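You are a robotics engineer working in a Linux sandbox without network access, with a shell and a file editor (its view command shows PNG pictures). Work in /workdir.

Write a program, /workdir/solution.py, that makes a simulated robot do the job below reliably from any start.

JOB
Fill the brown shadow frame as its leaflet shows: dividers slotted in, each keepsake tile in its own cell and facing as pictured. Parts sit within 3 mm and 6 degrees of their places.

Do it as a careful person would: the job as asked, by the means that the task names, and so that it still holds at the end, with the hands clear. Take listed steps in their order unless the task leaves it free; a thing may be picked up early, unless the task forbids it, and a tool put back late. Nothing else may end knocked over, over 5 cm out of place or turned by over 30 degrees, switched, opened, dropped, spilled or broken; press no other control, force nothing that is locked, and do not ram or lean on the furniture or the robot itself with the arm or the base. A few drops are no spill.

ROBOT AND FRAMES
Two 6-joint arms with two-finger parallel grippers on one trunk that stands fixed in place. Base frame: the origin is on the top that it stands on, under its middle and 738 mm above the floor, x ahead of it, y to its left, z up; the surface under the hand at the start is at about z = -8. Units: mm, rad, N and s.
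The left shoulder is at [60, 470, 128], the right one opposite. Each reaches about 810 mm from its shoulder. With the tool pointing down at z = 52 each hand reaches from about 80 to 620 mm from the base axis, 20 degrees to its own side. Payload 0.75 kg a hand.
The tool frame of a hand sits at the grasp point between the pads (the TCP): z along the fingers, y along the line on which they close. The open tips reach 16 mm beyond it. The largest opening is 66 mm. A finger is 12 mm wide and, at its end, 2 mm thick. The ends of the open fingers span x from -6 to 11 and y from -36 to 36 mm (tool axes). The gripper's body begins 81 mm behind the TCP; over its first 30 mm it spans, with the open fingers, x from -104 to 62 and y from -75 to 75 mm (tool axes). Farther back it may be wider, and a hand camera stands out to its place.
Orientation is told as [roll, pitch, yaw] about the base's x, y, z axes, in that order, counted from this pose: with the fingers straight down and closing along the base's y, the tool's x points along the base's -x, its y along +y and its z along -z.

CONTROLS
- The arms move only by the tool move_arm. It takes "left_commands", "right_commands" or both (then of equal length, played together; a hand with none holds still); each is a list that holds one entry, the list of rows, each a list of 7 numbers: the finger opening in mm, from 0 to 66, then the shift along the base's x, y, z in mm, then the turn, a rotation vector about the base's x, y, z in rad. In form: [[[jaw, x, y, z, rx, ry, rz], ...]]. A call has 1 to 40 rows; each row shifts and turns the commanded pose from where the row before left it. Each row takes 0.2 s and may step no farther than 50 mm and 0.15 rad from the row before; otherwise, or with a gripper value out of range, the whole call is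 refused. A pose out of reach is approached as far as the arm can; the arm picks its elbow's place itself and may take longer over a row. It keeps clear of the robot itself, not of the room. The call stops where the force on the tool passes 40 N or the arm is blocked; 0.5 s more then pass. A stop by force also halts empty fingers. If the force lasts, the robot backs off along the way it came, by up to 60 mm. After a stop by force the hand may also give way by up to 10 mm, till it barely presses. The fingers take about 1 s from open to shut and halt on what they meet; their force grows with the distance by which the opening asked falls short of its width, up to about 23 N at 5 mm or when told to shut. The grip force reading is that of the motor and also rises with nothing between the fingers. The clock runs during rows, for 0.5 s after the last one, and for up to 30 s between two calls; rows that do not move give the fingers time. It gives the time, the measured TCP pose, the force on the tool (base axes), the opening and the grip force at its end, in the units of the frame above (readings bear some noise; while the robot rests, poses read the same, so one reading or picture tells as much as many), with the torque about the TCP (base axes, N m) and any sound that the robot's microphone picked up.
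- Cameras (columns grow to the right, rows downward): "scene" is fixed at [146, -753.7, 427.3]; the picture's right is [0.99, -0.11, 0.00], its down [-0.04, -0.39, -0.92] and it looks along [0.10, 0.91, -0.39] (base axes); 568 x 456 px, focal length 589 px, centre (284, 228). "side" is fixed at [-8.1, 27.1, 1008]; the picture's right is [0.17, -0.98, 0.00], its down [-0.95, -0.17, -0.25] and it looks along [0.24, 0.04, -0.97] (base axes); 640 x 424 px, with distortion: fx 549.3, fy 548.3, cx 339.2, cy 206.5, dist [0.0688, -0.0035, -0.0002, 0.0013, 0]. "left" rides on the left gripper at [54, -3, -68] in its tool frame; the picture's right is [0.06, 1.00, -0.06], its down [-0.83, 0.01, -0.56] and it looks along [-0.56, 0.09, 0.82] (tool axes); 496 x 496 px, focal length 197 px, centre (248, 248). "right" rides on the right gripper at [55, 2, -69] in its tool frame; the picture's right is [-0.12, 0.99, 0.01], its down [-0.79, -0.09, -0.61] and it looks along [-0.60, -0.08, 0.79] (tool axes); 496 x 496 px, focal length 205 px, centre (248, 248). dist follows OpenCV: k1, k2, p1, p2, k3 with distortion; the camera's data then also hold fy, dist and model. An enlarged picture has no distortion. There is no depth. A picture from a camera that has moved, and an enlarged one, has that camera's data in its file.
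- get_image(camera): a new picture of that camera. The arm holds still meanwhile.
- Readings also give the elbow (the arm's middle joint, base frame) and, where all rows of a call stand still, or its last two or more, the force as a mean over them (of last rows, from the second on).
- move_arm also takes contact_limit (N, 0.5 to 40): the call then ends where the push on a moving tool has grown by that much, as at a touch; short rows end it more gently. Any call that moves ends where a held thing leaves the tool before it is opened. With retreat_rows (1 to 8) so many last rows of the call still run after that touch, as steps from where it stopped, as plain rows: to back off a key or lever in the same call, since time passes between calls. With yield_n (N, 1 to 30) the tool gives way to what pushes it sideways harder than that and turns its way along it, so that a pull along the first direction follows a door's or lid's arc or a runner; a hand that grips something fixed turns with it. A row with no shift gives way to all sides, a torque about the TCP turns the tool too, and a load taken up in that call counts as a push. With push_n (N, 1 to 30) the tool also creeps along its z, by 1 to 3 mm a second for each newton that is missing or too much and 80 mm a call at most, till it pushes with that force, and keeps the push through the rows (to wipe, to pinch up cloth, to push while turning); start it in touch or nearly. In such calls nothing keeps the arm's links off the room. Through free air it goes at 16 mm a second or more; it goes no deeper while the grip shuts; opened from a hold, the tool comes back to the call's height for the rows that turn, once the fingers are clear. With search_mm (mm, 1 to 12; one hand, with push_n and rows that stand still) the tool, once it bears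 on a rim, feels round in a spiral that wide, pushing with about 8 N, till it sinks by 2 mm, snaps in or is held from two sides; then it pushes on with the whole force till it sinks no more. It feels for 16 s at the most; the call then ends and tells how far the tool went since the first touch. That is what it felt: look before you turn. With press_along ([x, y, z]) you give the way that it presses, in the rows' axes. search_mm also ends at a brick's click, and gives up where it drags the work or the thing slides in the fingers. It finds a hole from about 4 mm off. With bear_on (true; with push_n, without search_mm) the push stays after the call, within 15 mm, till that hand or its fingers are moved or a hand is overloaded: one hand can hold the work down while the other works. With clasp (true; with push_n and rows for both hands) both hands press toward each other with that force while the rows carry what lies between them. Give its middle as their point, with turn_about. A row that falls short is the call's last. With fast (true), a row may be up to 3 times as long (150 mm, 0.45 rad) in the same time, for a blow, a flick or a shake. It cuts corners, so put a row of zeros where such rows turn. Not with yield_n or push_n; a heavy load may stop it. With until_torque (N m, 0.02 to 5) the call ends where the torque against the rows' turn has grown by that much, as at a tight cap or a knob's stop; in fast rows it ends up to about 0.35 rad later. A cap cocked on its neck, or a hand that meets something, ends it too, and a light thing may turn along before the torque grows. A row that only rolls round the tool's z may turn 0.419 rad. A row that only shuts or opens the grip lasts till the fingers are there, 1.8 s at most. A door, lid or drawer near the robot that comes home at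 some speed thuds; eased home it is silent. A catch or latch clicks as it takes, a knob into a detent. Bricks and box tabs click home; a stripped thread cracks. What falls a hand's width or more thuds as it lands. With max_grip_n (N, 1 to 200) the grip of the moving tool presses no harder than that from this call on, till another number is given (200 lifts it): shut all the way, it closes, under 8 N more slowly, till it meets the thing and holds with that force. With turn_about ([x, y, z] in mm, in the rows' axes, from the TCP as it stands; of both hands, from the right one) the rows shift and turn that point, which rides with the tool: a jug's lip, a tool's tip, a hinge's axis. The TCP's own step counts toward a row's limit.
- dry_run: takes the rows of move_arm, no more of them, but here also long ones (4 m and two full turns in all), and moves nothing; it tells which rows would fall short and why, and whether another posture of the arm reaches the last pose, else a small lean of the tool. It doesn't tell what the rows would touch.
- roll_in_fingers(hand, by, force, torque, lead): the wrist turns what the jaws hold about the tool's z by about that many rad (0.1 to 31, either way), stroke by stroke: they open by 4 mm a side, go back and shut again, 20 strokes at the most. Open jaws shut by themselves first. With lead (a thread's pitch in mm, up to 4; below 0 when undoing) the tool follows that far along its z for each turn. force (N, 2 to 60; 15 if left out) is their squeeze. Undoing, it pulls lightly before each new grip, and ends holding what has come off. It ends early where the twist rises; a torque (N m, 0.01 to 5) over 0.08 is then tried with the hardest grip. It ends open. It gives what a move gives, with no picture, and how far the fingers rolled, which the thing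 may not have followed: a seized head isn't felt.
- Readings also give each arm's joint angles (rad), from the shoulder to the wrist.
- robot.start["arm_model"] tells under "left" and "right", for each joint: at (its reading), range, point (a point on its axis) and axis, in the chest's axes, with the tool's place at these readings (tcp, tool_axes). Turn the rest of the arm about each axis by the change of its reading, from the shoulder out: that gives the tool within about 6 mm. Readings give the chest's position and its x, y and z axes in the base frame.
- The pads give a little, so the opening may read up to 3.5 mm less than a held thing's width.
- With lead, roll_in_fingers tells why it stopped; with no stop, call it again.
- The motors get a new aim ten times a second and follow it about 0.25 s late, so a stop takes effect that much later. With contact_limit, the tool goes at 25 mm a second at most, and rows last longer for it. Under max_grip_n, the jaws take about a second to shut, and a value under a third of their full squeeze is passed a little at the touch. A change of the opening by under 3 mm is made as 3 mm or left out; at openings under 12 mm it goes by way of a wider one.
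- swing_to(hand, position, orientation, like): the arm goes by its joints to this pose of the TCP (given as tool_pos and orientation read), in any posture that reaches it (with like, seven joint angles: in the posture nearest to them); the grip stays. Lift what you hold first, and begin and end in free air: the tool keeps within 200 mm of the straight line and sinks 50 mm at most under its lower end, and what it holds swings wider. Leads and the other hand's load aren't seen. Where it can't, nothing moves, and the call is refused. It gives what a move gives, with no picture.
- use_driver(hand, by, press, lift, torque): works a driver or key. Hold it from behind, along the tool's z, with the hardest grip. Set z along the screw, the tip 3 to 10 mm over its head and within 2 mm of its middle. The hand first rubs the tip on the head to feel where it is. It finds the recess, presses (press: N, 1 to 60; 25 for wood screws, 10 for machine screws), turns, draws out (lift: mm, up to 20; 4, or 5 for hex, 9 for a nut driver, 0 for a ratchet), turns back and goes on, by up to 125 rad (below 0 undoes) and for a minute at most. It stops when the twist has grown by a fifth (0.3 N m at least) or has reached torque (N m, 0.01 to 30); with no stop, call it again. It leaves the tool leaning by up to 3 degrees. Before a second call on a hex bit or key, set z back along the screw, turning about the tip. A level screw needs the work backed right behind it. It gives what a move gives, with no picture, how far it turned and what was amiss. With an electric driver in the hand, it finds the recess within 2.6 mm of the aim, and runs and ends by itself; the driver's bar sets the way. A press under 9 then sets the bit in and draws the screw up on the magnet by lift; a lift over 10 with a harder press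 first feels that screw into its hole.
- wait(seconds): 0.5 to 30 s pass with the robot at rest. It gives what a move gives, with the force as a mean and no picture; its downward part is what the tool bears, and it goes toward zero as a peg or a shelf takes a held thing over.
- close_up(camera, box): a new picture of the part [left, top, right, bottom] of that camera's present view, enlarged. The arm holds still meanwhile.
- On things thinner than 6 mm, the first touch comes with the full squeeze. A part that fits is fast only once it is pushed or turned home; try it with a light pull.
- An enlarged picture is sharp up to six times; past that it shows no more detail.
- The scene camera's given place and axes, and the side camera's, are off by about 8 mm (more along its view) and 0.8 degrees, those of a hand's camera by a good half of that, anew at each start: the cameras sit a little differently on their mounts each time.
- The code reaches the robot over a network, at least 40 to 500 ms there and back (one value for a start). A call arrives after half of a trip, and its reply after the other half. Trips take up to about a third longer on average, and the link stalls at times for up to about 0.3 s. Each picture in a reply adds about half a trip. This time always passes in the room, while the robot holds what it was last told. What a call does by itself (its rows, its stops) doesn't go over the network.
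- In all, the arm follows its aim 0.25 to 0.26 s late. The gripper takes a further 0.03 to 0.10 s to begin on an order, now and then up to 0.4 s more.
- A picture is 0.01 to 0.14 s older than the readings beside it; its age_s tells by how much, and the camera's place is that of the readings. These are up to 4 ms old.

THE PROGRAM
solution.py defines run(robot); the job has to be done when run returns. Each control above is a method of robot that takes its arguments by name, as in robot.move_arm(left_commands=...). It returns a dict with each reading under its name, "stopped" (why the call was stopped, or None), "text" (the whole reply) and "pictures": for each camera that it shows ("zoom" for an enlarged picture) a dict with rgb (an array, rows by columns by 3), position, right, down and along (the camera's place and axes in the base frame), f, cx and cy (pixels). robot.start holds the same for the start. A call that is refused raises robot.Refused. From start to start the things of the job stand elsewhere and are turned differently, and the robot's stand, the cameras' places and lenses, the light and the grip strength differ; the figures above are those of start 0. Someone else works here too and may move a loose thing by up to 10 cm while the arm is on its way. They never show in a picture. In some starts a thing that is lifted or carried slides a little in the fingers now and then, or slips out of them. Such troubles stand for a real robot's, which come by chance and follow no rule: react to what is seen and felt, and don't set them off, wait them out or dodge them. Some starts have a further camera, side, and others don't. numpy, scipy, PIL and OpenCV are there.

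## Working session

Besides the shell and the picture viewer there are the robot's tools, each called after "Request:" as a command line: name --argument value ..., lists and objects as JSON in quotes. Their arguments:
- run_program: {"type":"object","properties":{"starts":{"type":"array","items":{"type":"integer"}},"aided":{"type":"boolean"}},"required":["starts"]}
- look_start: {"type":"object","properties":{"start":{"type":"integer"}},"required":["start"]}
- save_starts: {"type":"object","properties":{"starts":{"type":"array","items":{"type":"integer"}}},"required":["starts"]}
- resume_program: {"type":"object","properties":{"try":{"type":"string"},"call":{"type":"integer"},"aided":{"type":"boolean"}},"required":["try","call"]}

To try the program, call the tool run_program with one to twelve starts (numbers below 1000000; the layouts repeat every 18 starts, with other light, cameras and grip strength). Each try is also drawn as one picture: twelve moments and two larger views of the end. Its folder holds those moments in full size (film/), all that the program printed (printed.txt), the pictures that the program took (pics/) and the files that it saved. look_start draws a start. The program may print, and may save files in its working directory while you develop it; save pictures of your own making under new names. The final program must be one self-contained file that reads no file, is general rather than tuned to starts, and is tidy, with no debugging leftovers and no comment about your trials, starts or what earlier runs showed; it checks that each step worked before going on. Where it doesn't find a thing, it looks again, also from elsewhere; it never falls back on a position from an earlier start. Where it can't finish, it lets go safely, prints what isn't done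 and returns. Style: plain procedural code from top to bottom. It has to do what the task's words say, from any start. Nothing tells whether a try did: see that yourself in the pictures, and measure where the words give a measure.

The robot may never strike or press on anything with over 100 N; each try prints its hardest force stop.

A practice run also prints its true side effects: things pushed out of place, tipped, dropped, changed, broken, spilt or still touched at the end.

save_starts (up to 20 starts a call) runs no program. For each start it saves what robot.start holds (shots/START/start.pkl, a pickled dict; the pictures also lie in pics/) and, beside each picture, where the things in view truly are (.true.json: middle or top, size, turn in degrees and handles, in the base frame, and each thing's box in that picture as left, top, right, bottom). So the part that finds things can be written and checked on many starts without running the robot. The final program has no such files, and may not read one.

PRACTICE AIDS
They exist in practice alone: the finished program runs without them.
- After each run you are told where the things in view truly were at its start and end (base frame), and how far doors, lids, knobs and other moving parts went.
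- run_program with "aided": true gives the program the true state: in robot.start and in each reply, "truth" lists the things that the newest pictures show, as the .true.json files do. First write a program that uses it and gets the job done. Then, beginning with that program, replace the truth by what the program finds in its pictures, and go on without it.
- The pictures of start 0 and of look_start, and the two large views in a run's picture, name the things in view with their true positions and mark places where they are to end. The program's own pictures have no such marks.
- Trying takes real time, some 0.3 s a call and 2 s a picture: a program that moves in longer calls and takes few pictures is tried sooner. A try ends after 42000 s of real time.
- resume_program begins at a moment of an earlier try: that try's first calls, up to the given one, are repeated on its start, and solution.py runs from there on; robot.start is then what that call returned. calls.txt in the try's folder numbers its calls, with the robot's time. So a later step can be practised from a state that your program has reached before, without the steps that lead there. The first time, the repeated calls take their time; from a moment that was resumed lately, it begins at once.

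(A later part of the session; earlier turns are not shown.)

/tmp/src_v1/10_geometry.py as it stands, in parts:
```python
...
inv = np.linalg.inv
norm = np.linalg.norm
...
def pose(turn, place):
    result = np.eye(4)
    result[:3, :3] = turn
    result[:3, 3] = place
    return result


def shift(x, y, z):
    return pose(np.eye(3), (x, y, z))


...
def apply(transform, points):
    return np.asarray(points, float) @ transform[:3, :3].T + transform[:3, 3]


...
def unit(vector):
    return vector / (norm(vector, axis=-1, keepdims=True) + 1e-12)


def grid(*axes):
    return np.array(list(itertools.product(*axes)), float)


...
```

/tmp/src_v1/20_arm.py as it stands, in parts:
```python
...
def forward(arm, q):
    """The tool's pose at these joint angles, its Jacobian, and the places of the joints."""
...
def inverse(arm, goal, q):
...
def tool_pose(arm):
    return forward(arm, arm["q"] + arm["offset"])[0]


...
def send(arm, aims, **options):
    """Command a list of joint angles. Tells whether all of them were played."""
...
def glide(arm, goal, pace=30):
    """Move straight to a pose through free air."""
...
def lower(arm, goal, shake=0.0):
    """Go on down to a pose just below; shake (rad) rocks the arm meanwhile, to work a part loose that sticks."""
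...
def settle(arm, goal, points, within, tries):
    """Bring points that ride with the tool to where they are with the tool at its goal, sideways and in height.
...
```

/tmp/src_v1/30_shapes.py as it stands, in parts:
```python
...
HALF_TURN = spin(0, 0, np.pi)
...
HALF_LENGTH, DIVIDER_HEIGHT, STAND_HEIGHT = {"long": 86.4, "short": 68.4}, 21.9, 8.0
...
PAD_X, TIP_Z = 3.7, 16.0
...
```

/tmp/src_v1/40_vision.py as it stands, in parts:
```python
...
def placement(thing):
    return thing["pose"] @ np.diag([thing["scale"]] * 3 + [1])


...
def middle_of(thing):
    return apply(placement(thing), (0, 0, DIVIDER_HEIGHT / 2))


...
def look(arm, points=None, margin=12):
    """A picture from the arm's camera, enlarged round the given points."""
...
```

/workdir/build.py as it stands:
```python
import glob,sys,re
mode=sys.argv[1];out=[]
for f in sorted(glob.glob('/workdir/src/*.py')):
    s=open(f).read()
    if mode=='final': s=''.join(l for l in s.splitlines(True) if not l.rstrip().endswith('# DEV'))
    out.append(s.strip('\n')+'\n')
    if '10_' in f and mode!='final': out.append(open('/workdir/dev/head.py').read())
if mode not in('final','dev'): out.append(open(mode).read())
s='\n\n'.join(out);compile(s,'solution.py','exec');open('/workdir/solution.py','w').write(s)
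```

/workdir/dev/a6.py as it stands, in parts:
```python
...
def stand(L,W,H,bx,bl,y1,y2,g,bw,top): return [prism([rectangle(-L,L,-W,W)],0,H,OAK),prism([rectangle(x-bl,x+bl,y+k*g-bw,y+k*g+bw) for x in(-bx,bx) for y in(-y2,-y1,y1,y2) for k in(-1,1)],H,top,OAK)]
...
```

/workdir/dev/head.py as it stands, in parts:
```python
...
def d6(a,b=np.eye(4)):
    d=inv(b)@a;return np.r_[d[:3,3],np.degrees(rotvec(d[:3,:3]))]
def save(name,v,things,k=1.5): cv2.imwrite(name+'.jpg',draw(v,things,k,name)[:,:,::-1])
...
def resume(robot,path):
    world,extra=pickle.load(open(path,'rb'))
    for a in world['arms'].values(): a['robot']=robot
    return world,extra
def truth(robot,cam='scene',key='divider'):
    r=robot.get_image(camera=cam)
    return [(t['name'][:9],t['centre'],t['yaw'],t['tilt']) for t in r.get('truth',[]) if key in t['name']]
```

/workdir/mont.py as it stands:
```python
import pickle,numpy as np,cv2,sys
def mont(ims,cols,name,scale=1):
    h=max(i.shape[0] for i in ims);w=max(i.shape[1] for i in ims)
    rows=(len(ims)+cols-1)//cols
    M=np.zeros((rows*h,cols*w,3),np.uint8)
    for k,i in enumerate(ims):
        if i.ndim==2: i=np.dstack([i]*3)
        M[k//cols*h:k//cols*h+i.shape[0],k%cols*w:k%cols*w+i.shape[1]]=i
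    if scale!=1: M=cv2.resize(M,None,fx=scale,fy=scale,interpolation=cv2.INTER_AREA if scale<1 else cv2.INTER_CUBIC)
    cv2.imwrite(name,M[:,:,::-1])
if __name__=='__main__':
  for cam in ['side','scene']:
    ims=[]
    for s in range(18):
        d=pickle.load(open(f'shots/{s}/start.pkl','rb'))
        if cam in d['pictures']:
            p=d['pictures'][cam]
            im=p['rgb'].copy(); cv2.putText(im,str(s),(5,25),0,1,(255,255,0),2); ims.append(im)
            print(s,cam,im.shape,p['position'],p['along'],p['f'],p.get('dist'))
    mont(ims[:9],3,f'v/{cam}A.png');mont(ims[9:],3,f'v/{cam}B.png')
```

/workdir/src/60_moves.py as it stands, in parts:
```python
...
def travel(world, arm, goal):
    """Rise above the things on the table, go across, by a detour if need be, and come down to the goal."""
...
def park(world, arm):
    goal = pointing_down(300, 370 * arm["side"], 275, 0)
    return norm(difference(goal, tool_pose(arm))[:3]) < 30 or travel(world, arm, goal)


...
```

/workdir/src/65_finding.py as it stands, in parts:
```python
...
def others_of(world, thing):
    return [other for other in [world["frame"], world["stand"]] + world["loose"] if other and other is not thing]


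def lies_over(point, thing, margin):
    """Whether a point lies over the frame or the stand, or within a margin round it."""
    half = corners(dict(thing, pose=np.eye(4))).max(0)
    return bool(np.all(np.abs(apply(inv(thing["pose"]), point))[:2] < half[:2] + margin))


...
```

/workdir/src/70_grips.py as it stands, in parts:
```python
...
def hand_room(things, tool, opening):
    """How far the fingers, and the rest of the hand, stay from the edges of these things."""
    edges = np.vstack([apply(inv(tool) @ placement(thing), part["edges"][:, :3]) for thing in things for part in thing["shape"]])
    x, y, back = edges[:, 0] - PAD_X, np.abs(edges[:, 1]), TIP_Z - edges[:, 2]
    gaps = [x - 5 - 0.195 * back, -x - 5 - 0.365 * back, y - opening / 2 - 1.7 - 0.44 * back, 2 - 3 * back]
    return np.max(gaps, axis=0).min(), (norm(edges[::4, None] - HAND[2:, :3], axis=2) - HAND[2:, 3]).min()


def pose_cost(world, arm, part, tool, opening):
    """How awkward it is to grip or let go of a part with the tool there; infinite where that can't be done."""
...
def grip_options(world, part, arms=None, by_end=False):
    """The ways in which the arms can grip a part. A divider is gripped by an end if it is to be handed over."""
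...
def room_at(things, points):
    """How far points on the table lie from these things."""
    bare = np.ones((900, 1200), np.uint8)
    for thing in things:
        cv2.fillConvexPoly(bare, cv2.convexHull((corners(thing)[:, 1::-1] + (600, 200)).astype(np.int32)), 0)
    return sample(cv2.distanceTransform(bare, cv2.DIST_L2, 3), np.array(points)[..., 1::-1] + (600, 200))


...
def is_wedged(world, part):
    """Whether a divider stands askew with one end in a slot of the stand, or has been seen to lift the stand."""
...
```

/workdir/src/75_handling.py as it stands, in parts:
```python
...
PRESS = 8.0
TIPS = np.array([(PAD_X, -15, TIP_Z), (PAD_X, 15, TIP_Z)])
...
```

```bash
cd /workdir && ls runs/026_start5/worlds; sed -n 36,72p runs/026_start5/log.txt | cut -c1-200; cat > dev/d2.py <<'E'
exec(open('/workdir/dev/load.py').read())
world,(kind,seats,parts)=pickle.load(open(sorted(glob.glob('runs/026_start5/worlds/*'))[1],'rb'))
part=parts[0];stand=world['stand'];arm=world['arms']['right']
print(d6(stand['pose']),d6(world['frame']['pose']),[(t['kind'],middle_of(t).round()) for t in world['loose']],d6(world['leaflet']['pose']))
staying = [thing for thing in world["loose"] if not lies_over(middle_of(thing), stand, 0)]
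outline = apply(placement(stand), grid(range(-70, 71, 20), range(-80, 81, 20), (0,)))
for dy in range(0,-121,-20):
    row=[]
    for dx in range(-40,81,20):
        slide=np.array([dx,dy,0.])
        moved = dict(world, stand=dict(stand, pose=shift(*slide) @ stand["pose"]), loose=staying)
        o=grip_options(moved, dict(part, pose=shift(*slide) @ part["pose"]), [arm], by_end=True)
        row.append(f"{room_at(staying + [world['frame'], world['leaflet']], [outline + slide]).min():3.0f}/{o[0]['cost'] if o else 99:5.1f}/{np.arccos(-o[0]['grip'][2,2]) if o else 0:.2f}")
    print(dy,*row)
E
python3 dev/d2.py
```

```text
031.pkl
040.pkl
043.pkl
047.pkl
051.pkl
054.pkl
073.pkl
082.pkl
092.pkl
095.pkl
105.pkl
115.pkl
125.pkl
135.pkl
145.pkl
  sight [ 0.71 -1.32 28.05 -0.21  0.04 -0.  ] held [-0.   -0.13  0.41 -0.08  0.14 -0.04]
  peck (0, 0) 2 [ 0.14 -0.3  24.19 -0.16  0.11  0.08]
    frame 37 0.99 226 [ 0.07 -0.57  0.15 -0.05 -0.03 -0.01]
    frame 38 0.81 711 [-1.63  0.05  0.43 -0.03  0.05 -0.03]
    hold 37 [0.47 0.5 ] 442 [-0.15  0.02  0.89 -0.34  0.47 -0.05]
  sight [ 0.36  0.1  15.39 -0.11  0.08  0.06] held [-0.   -0.13  0.41 -0.08  0.14 -0.04]
  sink 0 [ 0.33  0.48  7.65 -0.1   0.15  0.05] [ 0.3 -0.1  1.2]
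  sink 0 [ 0.15  0.59 -0.04 -0.03  0.16  0.09] [ 0.8 -0.1  2.3]
    frame 39 0.99 927 [-1.94  0.23  1.48 -0.04  0.1  -0.18]
    frame 40 0.87 971 [ 0.5   1.22 -0.98 -0.38  0.24  0.11]
seated? long 39 [0.97 0.97 0.97 0.97] [ 0.22  0.33  0.42  0.05 -0.2   0.  ]
press [-3.   3.  17.8] [ 1.18  0.3  -1.88]
slid [-97.05 -24.11   0.  ] [-99.18 -30.84  -0.  ] [ 5.1 -0.3 13.7]
relocate stand 41 0.7862663865089417 0.9009009009009009 [-0.96  2.3  -0.7  -0.12  0.02 -1.23]
  divider long False 42 0.7 726 [164.43 310.68  15.2 ]
  divider short False 40 0.89 313 [250.23 297.47  13.5 ]
press [-4.5  6.8 29.1] [ 3.56 -0.26 -0.12]
== pick long right 19.4 [-79.62   0.    22.19   0.   -45.84   0.  ]
hover 44 0.57 40 [ 0.08 -3.43  0.25  0.    0.01  0.59]
shut 2.1 2.9 [-3.52  0.69 -2.28 -0.   -0.    0.  ]
STOP stopped in row 5 (right hand): the held thing left the tool; the commanded pose is now the measured one []
set down False [176.74 238.05  80.55]
relocate stand 45 0.7221086025238037 0.8744769874476988 [-21.73  -1.12   0.24   0.12  -0.14   4.85]
  divider long False 46 0.71 696 [163.1  282.75  17.5 ]
  divider short False 40 0.88 311 [248.89 275.19  14.97]
press [-3.   5.3 20.3] [ 2.64  0.86 -0.05]
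== pick long right 42.7 [-77.45   0.    23.37   0.   -37.24   0.  ]
hover 48 0.87 173 [-1.31 -3.32 -0.87 -0.19  0.04 -0.18]
shut 2.1 2.9 [-0.74  0.32 -1.51 -0.    0.    0.  ]
STOP stopped in row 6 (right hand): the arm was blocked; the commanded pose is now the measured one []
set down True [311.81   1.29  -3.51]
relocate stand 49 0.7244818806648254 0.8987068965517241 [-50.    11.34  -0.04  -0.21  -0.17  -1.3 ]
DRY left hand would fall short: row 12, 13 (row 12: the arm is stretched; short by 4.0 mm and 0.0 rad; no clear posture reaches the last pose from here; it does with the tool turned by [-0.506, 0.017,
  divider long False 50 0.92 752 [311.72   4.37   8.99]
== pick long left 0.9 [-18.35   0.    24.39   0.     0.   180.  ]
STOP None ['left hand out of reach, approached as far as the arm can: row 17 (row 17: the arm is stretched; short by 5.0 mm and 0.017 rad)']
relocate stand 52 0.7125784158706665 0.8993288590604027 [ 1.1  -0.1  -0.29  0.28  0.14  0.19]
[330.52 327.29  -2.41  -0.    -0.03  88.22] [169.52 113.06  -1.01   0.04  -0.01  75.36] [('spool', array([ 338., -350.,    9.])), ('heart', array([ 419., -245.,    9.])), ('truck', array([ 161., -118.,    9.])), ('star', array([ 257., -135.,    9.])), ('photo', array([  38., -178.,    9.])), ('long', array([266., 341.,  16.])), ('short', array([390., 327.,  14.])), ('short', array([351., 328.,  15.]))] [402.27  42.68   2.91   1.3   -1.8  -93.94]
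0  52/ 99.0/0.00  33/ 99.0/0.00  16/ 99.0/0.00  13/ 99.0/0.00  13/ 99.0/0.00  14/ 99.0/0.00  15/ 99.0/0.00
-20  44/ 99.0/0.00  27/ 99.0/0.00   8/ 99.0/0.00   0/ 99.0/0.00   0/ 99.0/0.00   0/ 99.0/0.00   0/ 99.0/0.00
-40  25/ 99.0/0.00  26/ 99.0/0.00   7/ 19.7/0.80   0/ 99.0/0.00   0/ 99.0/0.00   0/ 99.0/0.00   0/ 99.0/0.00
-60   6/ 16.4/0.65  11/ 16.9/0.65   6/ 17.8/0.80   0/ 18.1/0.80   0/ 19.2/0.80   0/ 99.0/0.00   0/ 99.0/0.00
-80   0/ 49.2/0.65   0/ 47.0/0.65   0/ 29.4/0.65   0/ 16.3/0.65   0/ 17.7/0.80   0/ 18.1/0.80   0/ 20.3/0.80
-100   0/ 12.7/0.50   0/ 46.0/0.50   0/ 13.8/0.50   0/ 15.1/0.65   0/ 15.4/0.65   0/ 16.3/0.65   0/ 18.6/0.80
-120   0/ 17.3/0.50   0/ 42.5/0.50   0/ 12.6/0.50   0/ 12.8/0.50   0/ 13.6/0.50   0/ 15.1/0.65   0/ 16.0/0.65
```

```bash
cd /workdir && cat > dev/t_w4.py <<'E'
def T(robot): return [t[1:] for t in truth(robot) if t[0][0] in 'ld']
def straddle(anchor, pusher, flip):
    y = flip * unit(pusher - anchor)
    x = unit(np.cross(y, (0, 0, -1)))
    return pose(np.c_[x, y, np.cross(x, y)], (anchor + pusher) / 2) @ shift(-PAD_X, 0, -TIP_Z)
def run(robot):
    world,(kind,seats,parts)=resume(robot,'/workdir/runs/023_start2/worlds/030.pkl')
    world['stuck']=[];world['slid']=np.zeros(3)
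    part=[p for p in parts if is_wedged(world,p)][0];arm=world['arms']['left']
    park(world,arm['other'])
    half=HALF_LENGTH['long']*part['scale']
    ends=[part['pose']@t@shift(half,0,0) for t in (np.eye(4),HALF_TURN)]
    end=min(ends,key=lambda e:e[1,3])
    print('end',apply(inv(placement(world['stand'])),end[:3,3]))
    best=[]
    for side,flip in grid((-16,16),(-1,1)):
        anchor=apply(end,(-55,side,0));pushers=apply(end,grid(np.linspace(5,-27,9),(0,),(11,)))
        tools=[straddle(anchor,p,flip) for p in pushers]
        rooms=[hand_room(others_of(world,None),t@shift(0,-flip*norm(p-anchor)/2,0),0)[0] for t,p in zip(tools,pushers)]
        cost=[pose_cost(world,arm,part,t,0) for t in tools[::8]]
        print(side,flip,np.array(rooms),np.array(cost))
        best.append((sum(cost)-min(min(rooms),5),anchor,pushers,tools))
    _,anchor,pushers,tools=min(best,key=lambda b:b[0])
    arm['jaw']=norm(pushers[0]-anchor)
    travel(world,arm,shift(0,0,45)@tools[0]);settle(arm,shift(0,0,27)@tools[0],TIPS,(1.5,1.5),5)
    lower(arm,tools[0]);print(arm['force']);lower(arm,shift(0,0,-PRESS)@tools[0]);print('press',arm['force'],T(robot))
    save('a',look(arm),[])
    for t,p in zip(tools[1:],pushers[1:]):
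        arm['jaw']=norm(p-anchor);lower(arm,shift(0,0,-PRESS)@t)
        print(round(arm['jaw'],1),arm['opening'],arm['force'],d6(tool_pose(arm),t),T(robot)[1:])
    save('b',look(arm),[])
    arm['jaw']+=4;glide(arm,shift(0,0,40)@tool_pose(arm),10);print(T(robot))
E
python3 build.py dev/t_w4.py
```

```text
(no output)
```

Request:
resume_program --try "023_start2" --call 99 --aided true

```text
start 2: the program ran to its end; ended at 203 s after 28 calls; force stops 0; side effects: none; picture: runs/028_start2/film.png
truly, at the start (base frame, mm): shadow frame middle [329.0, 18.0, 7.0], turned -87.0 degrees; long divider middle [143.0, 287.0, 13.0], turned -85.0 degrees; short divider middle [238.0, 283.0, 13.0], turned 115.0 degrees; long divider middle [203.0, 270.0, 13.0], turned -89.0 degrees; short divider middle [278.0, 288.0, 13.0], turned 97.0 degrees; toy truck tile middle [160.0, 17.0, 12.0], turned -121.0 degrees; thread spool tile middle [221.0, -190.0, 15.0], turned 18.0 degrees; heart tile middle [470.0, -302.0, 11.0], turned 97.0 degrees; star tile middle [359.0, -381.0, 11.0], turned 41.0 degrees; photo block tile middle [434.0, -169.0, 11.0], turned -161.0 degrees; frame leaflet middle [554.0, 118.0, 123.0], turned -76.0 degrees; divider stand middle [218.0, 281.0, 2.0], turned -83.0 degrees; pink album page middle [287.0, -511.0, 14.0], turned -104.0 degrees; title cover middle [375.0, -534.0, 13.0], turned -104.0 degrees
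truly, at the end (base frame, mm): shadow frame middle [329.0, 18.0, 7.0], turned -87.0 degrees; long divider middle [148.0, 298.0, 13.0], turned -84.0 degrees; short divider middle [241.0, 293.0, 13.0], turned 114.0 degrees; long divider middle [208.0, 291.0, 13.0], turned -88.0 degrees; short divider middle [284.0, 300.0, 13.0], turned 98.0 degrees; toy truck tile middle [160.0, 17.0, 12.0], turned -121.0 degrees; thread spool tile middle [221.0, -190.0, 15.0], turned 18.0 degrees; heart tile middle [470.0, -302.0, 11.0], turned 97.0 degrees; star tile middle [359.0, -381.0, 11.0], turned 41.0 degrees; photo block tile middle [434.0, -169.0, 11.0], turned -161.0 degrees; divider stand middle [223.0, 292.0, 2.0], turned -82.0 degrees; pink album page middle [287.0, -511.0, 14.0], turned -104.0 degrees; title cover middle [375.0, -534.0, 13.0], turned -104.0 degrees; frame leaflet middle [554.0, 118.0, 123.0], turned -76.0 degrees; yellow album page middle [463.0, -556.0, 14.0], turned -104.0 degrees; page rest middle [356.0, -607.0, 2.0], turned -104.0 degrees
end [-94.5   23.13   8.92]
-16.0 -1.0 [-0.01 -0.05 -0.1   0.2   0.16  0.51  0.5   1.02  2.31] [2.63  inf]
-16.0 1.0 [2.95 2.84 2.77 2.96 2.81 3.11 3.13 3.27 3.68] [2.7 inf]
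16.0 -1.0 [4.02 4.07 4.09 3.91 4.16 3.94 4.23 4.56 4.29] [ 0.99 14.88]
16.0 1.0 [1.28 1.2  1.47 1.39 1.47 1.62 1.95 1.91 2.65] [2.41  inf]
[0.7 0.5 2.7]
press [-3.3  7.3 27.2] [([144.0, 285.0, 13.0], -84.0, 0), ([204.0, 268.0, 13.0], -89.0, 0), ([218.0, 279.0, 2.0], -83.0, 0)]
59.3 60.5 [-3.2  5.4 30.3] [-0.39 -3.34  0.37  1.04 -0.98 -0.13] [([205.0, 266.0, 13.0], -89.0, 0), ([219.0, 277.0, 2.0], -83.0, 0)]
55.5 56.8 [-2.5  0.7 20.4] [-1.61 -6.62  1.13  1.02 -1.13  0.08] [([205.0, 267.0, 13.0], -89.0, 0), ([219.0, 277.0, 2.0], -83.0, 0)]
51.8 53.0 [-0.4 -2.6 19. ] [-2.32 -9.03  1.5   1.5  -1.51  0.24] [([205.0, 269.0, 13.0], -89.0, 0), ([219.0, 277.0, 2.0], -83.0, 0)]
48.1 49.0 [-1.1 -5.  16.2] [ -2.54 -10.17   1.52   1.47  -1.31   0.4 ] [([205.0, 272.0, 13.0], -89.0, 0), ([220.0, 278.0, 2.0], -83.0, 0)]
44.5 46.0 [-1.3 -4.5 17. ] [ -2.91 -10.43   1.67   1.67  -1.41   0.66] [([206.0, 275.0, 13.0], -89.0, 1), ([220.0, 280.0, 2.0], -83.0, 0)]
40.9 42.5 [-0.7 -4.3 15.3] [-3.78 -9.34  1.89  1.54 -1.62  0.78] [([207.0, 279.0, 13.0], -89.0, 1), ([221.0, 283.0, 2.0], -83.0, 0)]
37.4 39.2 [-1.3 -4.9 18.6] [-5.07 -9.6   2.25  1.27 -1.77  0.54] [([207.0, 282.0, 13.0], -89.0, 1), ([221.0, 285.0, 2.0], -83.0, 0)]
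34.1 36.2 [-0.7 -3.4 16.8] [-5.73 -8.78  1.77  1.74 -1.55  0.7 ] [([207.0, 287.0, 13.0], -88.0, 2), ([221.0, 288.0, 2.0], -82.0, 0)]
[([148.0, 298.0, 13.0], -84.0, 0), ([208.0, 291.0, 13.0], -88.0, 0), ([223.0, 292.0, 2.0], -82.0, 0)]
```

```bash
cd /workdir && head -12 runs/028_start2/printed.txt
```

```text
end [-94.5   23.13   8.92]
-16.0 -1.0 [-0.01 -0.05 -0.1   0.2   0.16  0.51  0.5   1.02  2.31] [2.63  inf]
-16.0 1.0 [2.95 2.84 2.77 2.96 2.81 3.11 3.13 3.27 3.68] [2.7 inf]
16.0 -1.0 [4.02 4.07 4.09 3.91 4.16 3.94 4.23 4.56 4.29] [ 0.99 14.88]
16.0 1.0 [1.28 1.2  1.47 1.39 1.47 1.62 1.95 1.91 2.65] [2.41  inf]
[0.7 0.5 2.7]
press [-3.3  7.3 27.2] [([144.0, 285.0, 13.0], -84.0, 0), ([204.0, 268.0, 13.0], -89.0, 0), ([218.0, 279.0, 2.0], -83.0, 0)]
59.3 60.5 [-3.2  5.4 30.3] [-0.39 -3.34  0.37  1.04 -0.98 -0.13] [([205.0, 266.0, 13.0], -89.0, 0), ([219.0, 277.0, 2.0], -83.0, 0)]
55.5 56.8 [-2.5  0.7 20.4] [-1.61 -6.62  1.13  1.02 -1.13  0.08] [([205.0, 267.0, 13.0], -89.0, 0), ([219.0, 277.0, 2.0], -83.0, 0)]
51.8 53.0 [-0.4 -2.6 19. ] [-2.32 -9.03  1.5   1.5  -1.51  0.24] [([205.0, 269.0, 13.0], -89.0, 0), ([219.0, 277.0, 2.0], -83.0, 0)]
48.1 49.0 [-1.1 -5.  16.2] [ -2.54 -10.17   1.52   1.47  -1.31   0.4 ] [([205.0, 272.0, 13.0], -89.0, 0), ([220.0, 278.0, 2.0], -83.0, 0)]
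44.5 46.0 [-1.3 -4.5 17. ] [ -2.91 -10.43   1.67   1.67  -1.41   0.66] [([206.0, 275.0, 13.0], -89.0, 1), ([220.0, 280.0, 2.0], -83.0, 0)]
```

```bash
cd /workdir && python3 - <<'E'
s=open('dev/t_w4.py').read()
s=s.replace("""    for t,p in zip(tools[1:],pushers[1:]):
        arm['jaw']=norm(p-anchor);lower(arm,shift(0,0,-PRESS)@t)
""","""    depth=PRESS
    for t,p in zip(tools[1:],pushers[1:]):
        depth+=np.clip((30-arm['force'][2])/4,-3,3)
        arm['jaw']=norm(p-anchor);print(lower(arm,shift(0,0,-depth)@t),round(depth,1),end=' ')
""").replace("        print(side,flip,np.array(rooms),np.array(cost))\n","")
open('dev/t_w4.py','w').write(s)
E
python3 build.py dev/t_w4.py
```

```text
(no output)
```

Request:
resume_program --try "023_start2" --call 99 --aided true

```text
start 2: the program ran to its end; ended at 204 s after 29 calls; force stops 0; side effects: none; picture: runs/029_start2/film.png
truly, at the start (base frame, mm): shadow frame middle [329.0, 18.0, 7.0], turned -87.0 degrees; long divider middle [143.0, 287.0, 13.0], turned -85.0 degrees; short divider middle [238.0, 283.0, 13.0], turned 115.0 degrees; long divider middle [203.0, 270.0, 13.0], turned -89.0 degrees; short divider middle [278.0, 288.0, 13.0], turned 97.0 degrees; toy truck tile middle [160.0, 17.0, 12.0], turned -121.0 degrees; thread spool tile middle [221.0, -190.0, 15.0], turned 18.0 degrees; heart tile middle [470.0, -302.0, 11.0], turned 97.0 degrees; star tile middle [359.0, -381.0, 11.0], turned 41.0 degrees; photo block tile middle [434.0, -169.0, 11.0], turned -161.0 degrees; frame leaflet middle [554.0, 118.0, 123.0], turned -76.0 degrees; divider stand middle [218.0, 281.0, 2.0], turned -83.0 degrees; pink album page middle [287.0, -511.0, 14.0], turned -104.0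 degrees; title cover middle [375.0, -534.0, 13.0], turned -104.0 degrees
truly, at the end (base frame, mm): shadow frame middle [329.0, 18.0, 7.0], turned -87.0 degrees; long divider middle [147.0, 286.0, 13.0], turned -85.0 degrees; short divider middle [241.0, 283.0, 13.0], turned 114.0 degrees; long divider middle [206.0, 286.0, 14.0], turned -89.0 degrees; short divider middle [281.0, 288.0, 13.0], turned 97.0 degrees; toy truck tile middle [160.0, 17.0, 12.0], turned -121.0 degrees; thread spool tile middle [221.0, -190.0, 15.0], turned 18.0 degrees; heart tile middle [470.0, -302.0, 11.0], turned 97.0 degrees; star tile middle [359.0, -381.0, 11.0], turned 41.0 degrees; photo block tile middle [434.0, -169.0, 11.0], turned -161.0 degrees; divider stand middle [221.0, 280.0, 2.0], turned -83.0 degrees; pink album page middle [287.0, -511.0, 14.0], turned -104.0 degrees; title cover middle [375.0, -534.0, 13.0], turned -104.0 degrees; frame leaflet middle [554.0, 118.0, 123.0], turned -76.0 degrees; yellow album page middle [463.0, -556.0, 14.0], turned -104.0 degrees; page rest middle [356.0, -607.0, 2.0], turned -104.0 degrees
end [-94.5   23.13   8.92]
[0.3 0.  1.2]
press [-4.5  7.2 28.7] [([144.0, 286.0, 13.0], -84.0, 0), ([204.0, 269.0, 13.0], -89.0, 0), ([218.0, 279.0, 2.0], -83.0, 0)]
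True 8.3 59.3 60.8 [-3.7  5.2 29.7] [-0.9  -2.86  0.34  0.63 -0.27 -0.69] [([205.0, 267.0, 13.0], -89.0, 0), ([219.0, 277.0, 2.0], -83.0, 0)]
True 8.4 55.5 57.2 [-1.3 -0.5 19. ] [-1.91 -5.92  0.98  1.01 -0.87 -0.39] [([205.0, 268.0, 13.0], -89.0, 0), ([219.0, 277.0, 2.0], -83.0, 0)]
True 11.1 51.8 53.5 [-3.2  1.4 30.4] [-2.65 -8.36  1.54  1.25 -1.08 -0.45] [([205.0, 269.0, 13.0], -89.0, 0), ([219.0, 277.0, 2.0], -83.0, 0)]
True 11.0 48.1 50.5 [-2.7  0.4 29.8] [-3.05 -8.98  1.23  1.52 -1.05 -0.25] [([205.0, 272.0, 13.0], -89.0, 1), ([220.0, 277.0, 2.0], -83.0, 0)]
True 11.1 44.5 46.0 [-1.7 -2.8 28.1] [ -4.11 -10.84   1.78   1.88  -1.45  -0.15] [([205.0, 274.0, 14.0], -89.0, 1), ([220.0, 277.0, 2.0], -83.0, 0)]
True 11.6 40.9 42.0 [-3.1 -4.4 22.3] [ -4.7  -11.69   2.53   1.69  -1.65   0.08] [([206.0, 277.0, 14.0], -89.0, 1), ([220.0, 278.0, 2.0], -83.0, 0)]
True 13.5 37.4 39.0 [-3.  -2.2 25.5] [ -5.22 -11.49   2.56   2.21  -1.53   0.33] [([206.0, 281.0, 14.0], -89.0, 2), ([221.0, 279.0, 2.0], -83.0, 0)]
True 14.6 34.1 35.2 [-4.1 -1.9 29.1] [ -6.34 -11.91   3.43   2.2   -1.79   0.38] [([206.0, 284.0, 14.0], -89.0, 2), ([221.0, 279.0, 2.0], -83.0, 0)]
[([147.0, 286.0, 13.0], -85.0, 0), ([206.0, 286.0, 14.0], -89.0, 1), ([221.0, 280.0, 2.0], -83.0, 0)]
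```

```bash
cd /workdir && python3 -c "
import cv2,numpy as np
cv2.imwrite('v/m.png',np.hstack([cv2.imread('runs/029_start2/%s.jpg'%k) for k in 'ab']))"
```

```text
(no output)
```

View /workdir/v/m.png

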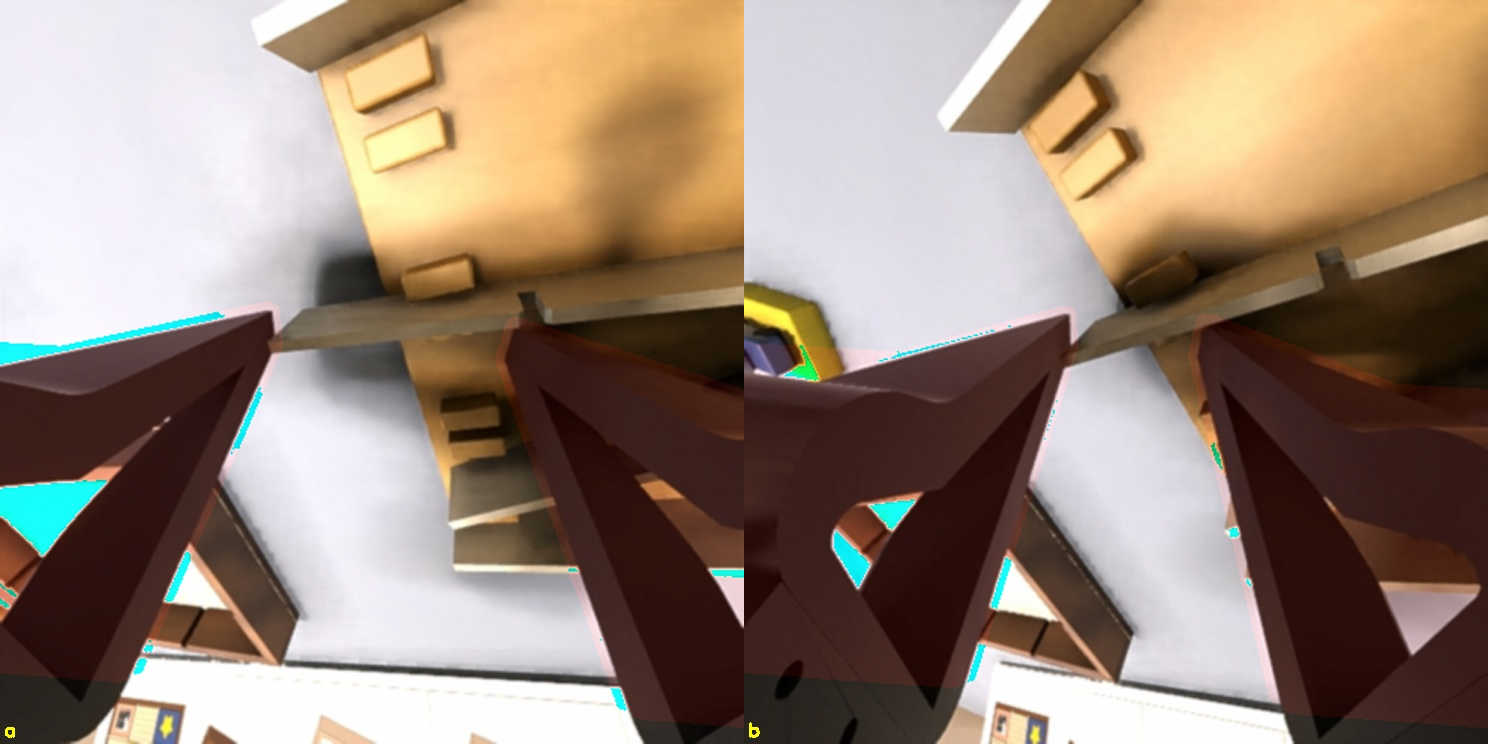

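```bash
cd /workdir && python3 - <<'E'
s=open('dev/t_w4.py').read()
i=s.index("    lower(arm,tools[0])")
s=s[:i]+'''    lower(arm,tools[0]);K=np.array([80,80,80,40,40,40.])
    def press(t,F):
        q=inverse(arm,t,arm['q']+arm['offset'])-arm['offset'];J=forward(arm,q)[1]
        F=np.array([0,0,-F]);w=np.r_[F,np.cross(anchor-t[:3,3],F)]
        ok=send(arm,[q+arm['sag']+J.T@w/1000/K]*3)
        r=robot.wait(seconds=.5);J=forward(arm,arm['q'])[1]
        tau=-J.T@np.r_[r['left_mean force'],np.array(r['left_torque'])*1000]/1000
        print(ok,round(arm['jaw'],1),arm['opening'],arm['force'],d6(tool_pose(arm),t),[x[0] for x in T(robot)[1:]]);print('   ',tau,(arm['aim']-arm['q'])*100)
    for F in (0,8,16,25): press(tools[0],F)
    for t,p in zip(tools[1:],pushers[1:]):
        arm['jaw']=norm(p-anchor);press(t,25)
    press(t,0)
    arm['jaw']+=4;glide(arm,shift(0,0,40)@tool_pose(arm),10);print(T(robot))
'''
s=s.replace("grid(np.linspace(5,-27,9),(0,),(11,))","np.linspace((5,0,8),(-27,0,12),9)")
open('dev/t_w4.py','w').write(s)
E
python3 build.py dev/t_w4.py
```

```text
(no output)
```

Request:
resume_program --try "023_start2" --call 99 --aided true

```text
start 2: the program crashed; ended at 188 s after 19 calls; force stops 1, the hardest at 49 N; side effects: tray comb is still touched; picture: runs/030_start2/film.png
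truly, at the start (base frame, mm): shadow frame middle [329.0, 18.0, 7.0], turned -87.0 degrees; long divider middle [143.0, 287.0, 13.0], turned -85.0 degrees; short divider middle [238.0, 283.0, 13.0], turned 115.0 degrees; long divider middle [203.0, 270.0, 13.0], turned -89.0 degrees; short divider middle [278.0, 288.0, 13.0], turned 97.0 degrees; toy truck tile middle [160.0, 17.0, 12.0], turned -121.0 degrees; thread spool tile middle [221.0, -190.0, 15.0], turned 18.0 degrees; heart tile middle [470.0, -302.0, 11.0], turned 97.0 degrees; star tile middle [359.0, -381.0, 11.0], turned 41.0 degrees; photo block tile middle [434.0, -169.0, 11.0], turned -161.0 degrees; frame leaflet middle [554.0, 118.0, 123.0], turned -76.0 degrees; divider stand middle [218.0, 281.0, 2.0], turned -83.0 degrees; pink album page middle [287.0, -511.0, 14.0], turned -104.0 degrees; title cover middle [375.0, -534.0, 13.0], turned -104.0 degrees
truly, at the end (base frame, mm): shadow frame middle [329.0, 18.0, 7.0], turned -87.0 degrees; long divider middle [143.0, 287.0, 13.0], turned -85.0 degrees; short divider middle [238.0, 284.0, 13.0], turned 114.0 degrees; long divider middle [203.0, 270.0, 13.0], turned -89.0 degrees; short divider middle [278.0, 289.0, 13.0], turned 97.0 degrees; toy truck tile middle [160.0, 17.0, 12.0], turned -121.0 degrees; thread spool tile middle [221.0, -190.0, 15.0], turned 18.0 degrees; heart tile middle [470.0, -302.0, 11.0], turned 97.0 degrees; star tile middle [359.0, -381.0, 11.0], turned 41.0 degrees; photo block tile middle [434.0, -169.0, 11.0], turned -161.0 degrees; divider stand middle [218.0, 281.0, 2.0], turned -83.0 degrees; pink album page middle [287.0, -511.0, 14.0], turned -104.0 degrees; title cover middle [375.0, -534.0, 13.0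], turned -104.0 degrees; frame leaflet middle [554.0, 118.0, 123.0], turned -76.0 degrees; yellow album page middle [463.0, -556.0, 14.0], turned -104.0 degrees; page rest middle [356.0, -607.0, 2.0], turned -104.0 degrees
end [-94.5   23.13   8.92]
True 62.6 63.0 [ 0.2  0.7 -1.2] [ 1.    1.79 -0.09 -0.12 -0.26  0.03] [[203.0, 270.0, 13.0], [218.0, 281.0, 2.0]]
    [ 0.08 -0.13 -0.06  0.1  -0.    0.05] [ 0.04  2.57 -2.4   0.07 -0.1  -0.27]
True 62.6 62.8 [-0.1  0.  15.8] [ 1.19  1.78  0.21 -0.18 -0.22 -0.03] [[203.0, 270.0, 13.0], [218.0, 281.0, 2.0]]
    [ 0.1   4.6   3.66  0.06  0.05 -0.02] [-0.03  5.29 -0.21  0.12 -0.17 -0.47]
True 62.6 62.2 [ 0.7 -0.4 37.1] [ 1.17  1.69  0.32 -0.18 -0.22 -0.03] [[203.0, 270.0, 13.0], [218.0, 281.0, 2.0]]
    [ 0.   10.62  8.54  0.04  0.09  0.01] [-0.05  8.07  1.96  0.13 -0.17 -0.49]
False 62.6 63.0 [0.3 0.4 5.1] [ 1.13  1.44 -0.15 -0.06 -0.21 -0.03] [[203.0, 270.0, 13.0], [218.0, 281.0, 2.0]]
    [-0.1   1.1   0.82 -0.03 -0.02  0.  ] [ 0.13  1.94 -1.54 -0.57 -0.58  0.23]
Traceback (most recent call last):
  File "solution.py", line 1833, in run
    arm['jaw']=norm(p-anchor);press(t,25)
                              ~~~~~^^^^^^
  File "solution.py", line 1827, in press
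    ok=send(arm,[q+arm['sag']+J.T@w/1000/K]*3)
  File "solution.py", line 243, in send
    reply = arm["robot"].move_arm(**rows, **options)
Refused: row 1 steps farther than a row can; nothing moved
```

```bash
cd /workdir && head -10 runs/030_start2/printed.txt
```

```text
end [-94.5   23.13   8.92]
True 62.6 63.0 [ 0.2  0.7 -1.2] [ 1.    1.79 -0.09 -0.12 -0.26  0.03] [[203.0, 270.0, 13.0], [218.0, 281.0, 2.0]]
    [ 0.08 -0.13 -0.06  0.1  -0.    0.05] [ 0.04  2.57 -2.4   0.07 -0.1  -0.27]
True 62.6 62.8 [-0.1  0.  15.8] [ 1.19  1.78  0.21 -0.18 -0.22 -0.03] [[203.0, 270.0, 13.0], [218.0, 281.0, 2.0]]
    [ 0.1   4.6   3.66  0.06  0.05 -0.02] [-0.03  5.29 -0.21  0.12 -0.17 -0.47]
True 62.6 62.2 [ 0.7 -0.4 37.1] [ 1.17  1.69  0.32 -0.18 -0.22 -0.03] [[203.0, 270.0, 13.0], [218.0, 281.0, 2.0]]
    [ 0.   10.62  8.54  0.04  0.09  0.01] [-0.05  8.07  1.96  0.13 -0.17 -0.49]
False 62.6 63.0 [0.3 0.4 5.1] [ 1.13  1.44 -0.15 -0.06 -0.21 -0.03] [[203.0, 270.0, 13.0], [218.0, 281.0, 2.0]]
    [-0.1   1.1   0.82 -0.03 -0.02  0.  ] [ 0.13  1.94 -1.54 -0.57 -0.58  0.23]
Traceback (most recent call last):
```

```bash
cd /workdir && sed -i 's/\[80,80,80,40,40,40.\]/[220,220,220,40,40,40.]/; s/for F in (0,8,16,25)/for F in (15,32)/; s/press(t,25)/press(t,32)/' dev/t_w4.py && python3 build.py dev/t_w4.py
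```

```text
(no output)
```

Request:
resume_program --try "023_start2" --call 99 --aided true

```text
start 2: the program ran to its end; ended at 207 s after 40 calls; force stops 0; side effects: none; picture: runs/031_start2/film.png
truly, at the start (base frame, mm): shadow frame middle [329.0, 18.0, 7.0], turned -87.0 degrees; long divider middle [143.0, 287.0, 13.0], turned -85.0 degrees; short divider middle [238.0, 283.0, 13.0], turned 115.0 degrees; long divider middle [203.0, 270.0, 13.0], turned -89.0 degrees; short divider middle [278.0, 288.0, 13.0], turned 97.0 degrees; toy truck tile middle [160.0, 17.0, 12.0], turned -121.0 degrees; thread spool tile middle [221.0, -190.0, 15.0], turned 18.0 degrees; heart tile middle [470.0, -302.0, 11.0], turned 97.0 degrees; star tile middle [359.0, -381.0, 11.0], turned 41.0 degrees; photo block tile middle [434.0, -169.0, 11.0], turned -161.0 degrees; frame leaflet middle [554.0, 118.0, 123.0], turned -76.0 degrees; divider stand middle [218.0, 281.0, 2.0], turned -83.0 degrees; pink album page middle [287.0, -511.0, 14.0], turned -104.0 degrees; title cover middle [375.0, -534.0, 13.0], turned -104.0 degrees
truly, at the end (base frame, mm): shadow frame middle [329.0, 18.0, 7.0], turned -87.0 degrees; long divider middle [146.0, 291.0, 13.0], turned -83.0 degrees; short divider middle [245.0, 291.0, 10.0], turned 117.0 degrees; long divider middle [206.0, 301.0, 14.0], turned -87.0 degrees; short divider middle [281.0, 296.0, 13.0], turned 99.0 degrees; toy truck tile middle [160.0, 17.0, 12.0], turned -121.0 degrees; thread spool tile middle [221.0, -190.0, 15.0], turned 18.0 degrees; heart tile middle [470.0, -302.0, 11.0], turned 97.0 degrees; star tile middle [359.0, -381.0, 11.0], turned 41.0 degrees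; photo block tile middle [434.0, -169.0, 11.0], turned -161.0 degrees; divider stand middle [221.0, 287.0, 2.0], turned -81.0 degrees; pink album page middle [287.0, -511.0, 14.0], turned -104.0 degrees; title cover middle [375.0, -534.0, 13.0], turned -104.0 degrees; frame leaflet middle [554.0, 118.0, 123.0], turned -76.0 degrees; yellow album page middle [463.0, -556.0, 14.0], turned -104.0 degrees; page rest middle [356.0, -607.0, 2.0], turned -104.0 degrees
end [-94.5   23.13   8.92]
True 62.6 62.5 [ 0.8 -1.9  7.5] [ 2.2   1.09  0.09  0.05  0.14 -0.01] [[203.0, 270.0, 13.0], [218.0, 281.0, 2.0]]
    [-0.25  2.34  2.22 -0.14  0.23  0.01] [ 0.    4.38 -0.61 -0.6  -0.36  0.33]
True 62.6 62.2 [-0.1 -1.4 31. ] [ 2.22  1.22  0.37  0.06  0.14 -0.01] [[203.0, 270.0, 13.0], [218.0, 281.0, 2.0]]
    [-0.13  8.53  6.97 -0.06  0.12 -0.01] [ 0.02  6.51  0.99 -0.59 -0.32  0.38]
True 58.9 60.0 [ 0.5 -3.1 27.8] [ 1.98  0.52  0.47 -0.27  0.3  -0.43] [[203.0, 271.0, 13.0], [218.0, 281.0, 2.0]]
    [-0.02  7.98  7.36 -0.26  0.64 -0.13] [-0.27  6.05  1.69 -0.28 -0.79 -1.06]
True 55.1 58.2 [ 0.7 -4.  28.9] [ 2.12 -0.49  0.36 -0.06  0.24 -0.44] [[203.0, 274.0, 13.0], [218.0, 281.0, 2.0]]
    [-0.21  8.51  7.52 -0.33  0.47 -0.1 ] [-0.43  6.14  1.7  -0.82 -0.31 -1.02]
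True 51.5 54.5 [-0.9 -2.4 31.5] [ 2.18 -0.78  0.31 -0.16  0.65 -0.42] [[203.0, 278.0, 13.0], [218.0, 281.0, 2.0]]
    [-0.26  8.94  7.34 -0.46  0.18 -0.13] [-0.31  5.78  2.27 -1.3  -1.02 -0.76]
True 47.9 50.5 [-0.3 -3.1 30.7] [ 2.4  -0.62  0.48 -0.19  0.54 -0.12] [[203.0, 282.0, 14.0], [218.0, 281.0, 2.0]]
    [-0.24  8.85  7.77 -0.57  0.52 -0.09] [-0.45  5.9   2.07 -1.32 -0.62 -0.59]
True 44.3 47.2 [ 1.4 -4.3 28.8] [ 2.64 -0.71  0.36 -0.25  0.42 -0.15] [[203.0, 286.0, 14.0], [218.0, 281.0, 2.0]]
    [-0.28  8.35  7.82 -0.76  0.7  -0.09] [-0.66  6.09  1.94 -1.31 -0.41 -1.16]
True 40.9 44.0 [ 0.7 -4.3 29.4] [ 2.64 -0.92  0.31  0.06  0.66  0.04] [[204.0, 290.0, 14.0], [218.0, 281.0, 2.0]]
    [-0.7   8.37  7.66 -1.02  0.51 -0.01] [-0.23  5.97  2.02 -2.62 -0.88  0.23]
True 37.6 40.5 [-1.2 -3.7 30.4] [ 2.51 -1.64  0.38 -0.15  0.39  0.31] [[204.0, 294.0, 14.0], [218.0, 282.0, 2.0]]
    [-0.53  8.65  7.46 -1.11  0.22 -0.04] [-0.86  6.16  1.93 -2.23 -0.72 -0.61]
True 34.4 36.8 [-1.5 -5.6 25.8] [ 3.22 -2.23  0.55  0.07  0.26  0.81] [[204.0, 297.0, 14.0], [218.0, 283.0, 2.0]]
    [-1.04  7.25  6.31 -1.36 -0.11  0.01] [-0.92  6.47  1.37 -3.43 -0.92  0.71]
True 34.4 34.5 [ 0.1 -1.2 -1. ] [ 1.14  1.17 -1.3   0.37 -0.02  0.01] [[206.0, 300.0, 14.0], [221.0, 287.0, 2.0]]
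    [-0.03  0.11  0.31 -0.05  0.12  0.  ] [ 0.96  2.58 -1.92 -1.15 -0.77  1.64]
[([146.0, 291.0, 13.0], -83.0, 0), ([206.0, 301.0, 14.0], -87.0, 1), ([221.0, 287.0, 2.0], -81.0, 0)]
```

```bash
cd /workdir && cat > dev/t_s1.py <<'E'
def run(robot):
    def mv(rows,hand='right',**k):
        r=robot.move_arm(**{hand+'_commands':[[[66]+list(x)+[0,0,0] for x in rows]]},**k)
        print(r['right_tool_pos'],r['left_tool_pos'],r['left_force'],r['stopped'],[l[:150] for l in r['text'].split('\n') if 'reach' in l or 'command' in l]);return r
    z=[(0,0,0)]*3
    print(robot.start['right_tool_pos'],robot.start['left_tool_pos'])
    mv(z)
    mv([(0,-30,0)]*5+z)
    mv([(30,0,0)]*13+z)
    mv(z)
    mv([(-30,0,0)]*13+z)
    mv([(20,20,-20)]*4+[(0,0,-20)]*8+z,'left')
    for k in range(10):
        r=mv([(0,0,-8)]+z,'left')
        if r['left_force'][2]>10: break
    mv([(-20,0,0)]*3,contact_limit=0.5)
    mv(z);mv(z,'left')
    mv([(0,0,20)]*3+z,'left')
    for k in range(3):
        mv([(0,0,20)]*3,contact_limit=0.5);mv(z)
E
python3 build.py dev/t_s1.py
```

```text
(no output)
```

Request:
run_program --starts '[7]' --aided true

```text
start 7: the program ran to its end; ended at 47 s after 26 calls; force stops 0; side effects: none; picture: runs/032_start7/film.png
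truly, at the start (base frame, mm): shadow frame middle [245.0, 93.0, 9.0], turned -65.0 degrees; long divider middle [2.0, 263.0, 15.0], turned -95.0 degrees; short divider middle [69.0, 246.0, 15.0], turned 85.0 degrees; long divider middle [28.0, 250.0, 15.0], turned -95.0 degrees; short divider middle [110.0, 243.0, 15.0], turned 85.0 degrees; toy truck tile middle [505.0, -214.0, 14.0], turned 122.0 degrees; thread spool tile middle [252.0, -227.0, 16.0], turned 179.0 degrees; heart tile middle [311.0, -111.0, 13.0], turned 39.0 degrees; star tile middle [225.0, -152.0, 13.0], turned -140.0 degrees; photo block tile middle [122.0, 6.0, 13.0], turned 39.0 degrees; frame leaflet middle [459.0, 221.0, 126.0], turned -68.0 degrees; divider stand middle [48.0, 248.0, 3.0], turned -95.0 degrees; title cover middle [362.0, -401.0, 12.0], turned -72.0 degrees; yellow album page middle [443.0, -375.0, 13.0], turned -72.0 degrees; pink album page middle [281.0, -427.0, 13.0], turned -72.0 degrees
truly, at the end (base frame, mm): shadow frame middle [245.0, 93.0, 9.0], turned -65.0 degrees; long divider middle [2.0, 263.0, 15.0], turned -95.0 degrees; short divider middle [69.0, 246.0, 15.0], turned 85.0 degrees; long divider middle [28.0, 250.0, 15.0], turned -95.0 degrees; short divider middle [110.0, 243.0, 15.0], turned 85.0 degrees; toy truck tile middle [505.0, -214.0, 14.0], turned 122.0 degrees; thread spool tile middle [252.0, -227.0, 16.0], turned 179.0 degrees; heart tile middle [311.0, -111.0, 13.0], turned 39.0 degrees; star tile middle [225.0, -152.0, 13.0], turned -140.0 degrees; photo block tile middle [122.0, 6.0, 13.0], turned 39.0 degrees; frame leaflet middle [513.0, 240.0, 126.0], turned -78.0 degrees; divider stand middle [48.0, 248.0, 3.0], turned -95.0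 degrees; pink album page middle [281.0, -427.0, 13.0], turned -72.0 degrees; title cover middle [362.0, -401.0, 12.0], turned -72.0 degrees
255.0] [279.5, 218.2, 326.5] [-0.8, -0.3, -0.9] None []
[109.5, -212.4, 256.8] [279.5, 218.2, 326.5] [0.2, 0.2, 0.5] None []
[109.4, -212.4, 256.9] [358.7, 300.8, 92.7] [-1.2, -0.9, 3.2] None []
[109.4, -212.4, 256.9] [357.2, 301.3, 83.7] [-1.4, 0.1, 3.4] None []
[109.4, -212.4, 256.9] [357.8, 301.0, 76.8] [-0.6, 0.3, 2.1] None []
[109.4, -212.4, 256.9] [358.3, 300.2, 68.6] [-1.3, 0.5, 3.5] None []
[109.4, -212.4, 256.9] [357.9, 300.4, 59.4] [-0.1, -1.5, 2.5] None []
[109.4, -212.4, 256.9] [358.2, 299.8, 51.7] [-0.8, 0.4, 2.1] None []
[109.4, -212.4, 256.9] [358.5, 299.6, 43.7] [-1.1, 0.3, 3.4] None []
[109.4, -212.4, 256.9] [359.0, 299.1, 34.6] [0.1, 0.1, 2.7] None []
[109.4, -212.4, 256.9] [358.5, 299.2, 26.9] [-1.5, -0.6, 1.9] None []
[109.4, -212.4, 256.9] [359.2, 298.4, 18.6] [-1.1, -0.7, 2.8] None []
[109.4, -212.4, 256.9] [359.0, 298.4, 12.5] [-0.5, -0.3, 6.6] None []
[49.6, -213.8, 254.6] [359.0, 298.4, 12.5] [0.2, 0.2, 6.3] None []
[49.6, -213.8, 254.5] [359.0, 298.4, 12.5] [-1.1, -0.1, 6.7] None []
[49.6, -213.8, 254.5] [359.0, 298.4, 12.5] [0.0, 0.3, 7.4] None []
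[49.6, -213.8, 254.5] [353.9, 301.2, 59.8] [-0.6, -0.2, -0.5] None []
[49.6, -213.7, 256.2] [354.2, 301.6, 59.9] [0.5, -0.9, -0.3] stopped in row 1 (right hand): the force on the tool changed by as much as was asked; the commanded pose now lies on the row's line, as far along as the tool got ["stopped in row 1 (right hand): the force on the tool changed by as much as was asked; the commanded pose now lies on the row's line, as far along as t"]
[49.6, -213.8, 256.1] [354.2, 301.6, 59.9] [0.4, -0.1, 0.5] None []
[49.6, -213.9, 257.9] [354.2, 301.6, 59.9] [-0.3, -0.4, -0.4] stopped in row 1 (right hand): the force on the tool changed by as much as was asked; the commanded pose now lies on the row's line, as far along as the tool got ["stopped in row 1 (right hand): the force on the tool changed by as much as was asked; the commanded pose now lies on the row's line, as far along as t"]
[49.4, -214.3, 256.2] [354.2, 301.6, 59.9] [-0.7, 0.1, -0.1] None []
[49.2, -214.2, 258.4] [354.2, 301.6, 59.9] [-0.8, 0.9, 0.2] stopped in row 1 (right hand): the force on the tool changed by as much as was asked; the commanded pose now lies on the row's line, as far along as the tool got ["stopped in row 1 (right hand): the force on the tool changed by as much as was asked; the commanded pose now lies on the row's line, as far along as t"]
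[49.2, -214.1, 258.4] [354.2, 301.6, 59.9] [-0.2, 0.6, 1.2] None []
```

```bash
cd /workdir && head -8 runs/032_start7/printed.txt
```

```text
[280.3, -60.8, 251.1] [279.3, 218.2, 326.5]
[280.6, -60.0, 250.7] [279.4, 218.2, 326.5] [0.2, 0.6, 0.4] None []
[281.0, -210.0, 252.4] [279.4, 218.2, 326.5] [-0.2, 0.5, -0.2] None []
[498.3, -212.8, 256.0] [279.5, 218.2, 326.5] [0.1, -0.5, 0.2] None ['right hand out of reach, approached as far as the arm can: row 8 (row 8: the arm is stretched; short by 22.0 mm and 0.0 rad)']
[498.2, -212.7, 255.0] [279.5, 218.2, 326.5] [-0.8, -0.3, -0.9] None []
[109.5, -212.4, 256.8] [279.5, 218.2, 326.5] [0.2, 0.2, 0.5] None []
[109.4, -212.4, 256.9] [358.7, 300.8, 92.7] [-1.2, -0.9, 3.2] None []
[109.4, -212.4, 256.9] [357.2, 301.3, 83.7] [-1.4, 0.1, 3.4] None []
```

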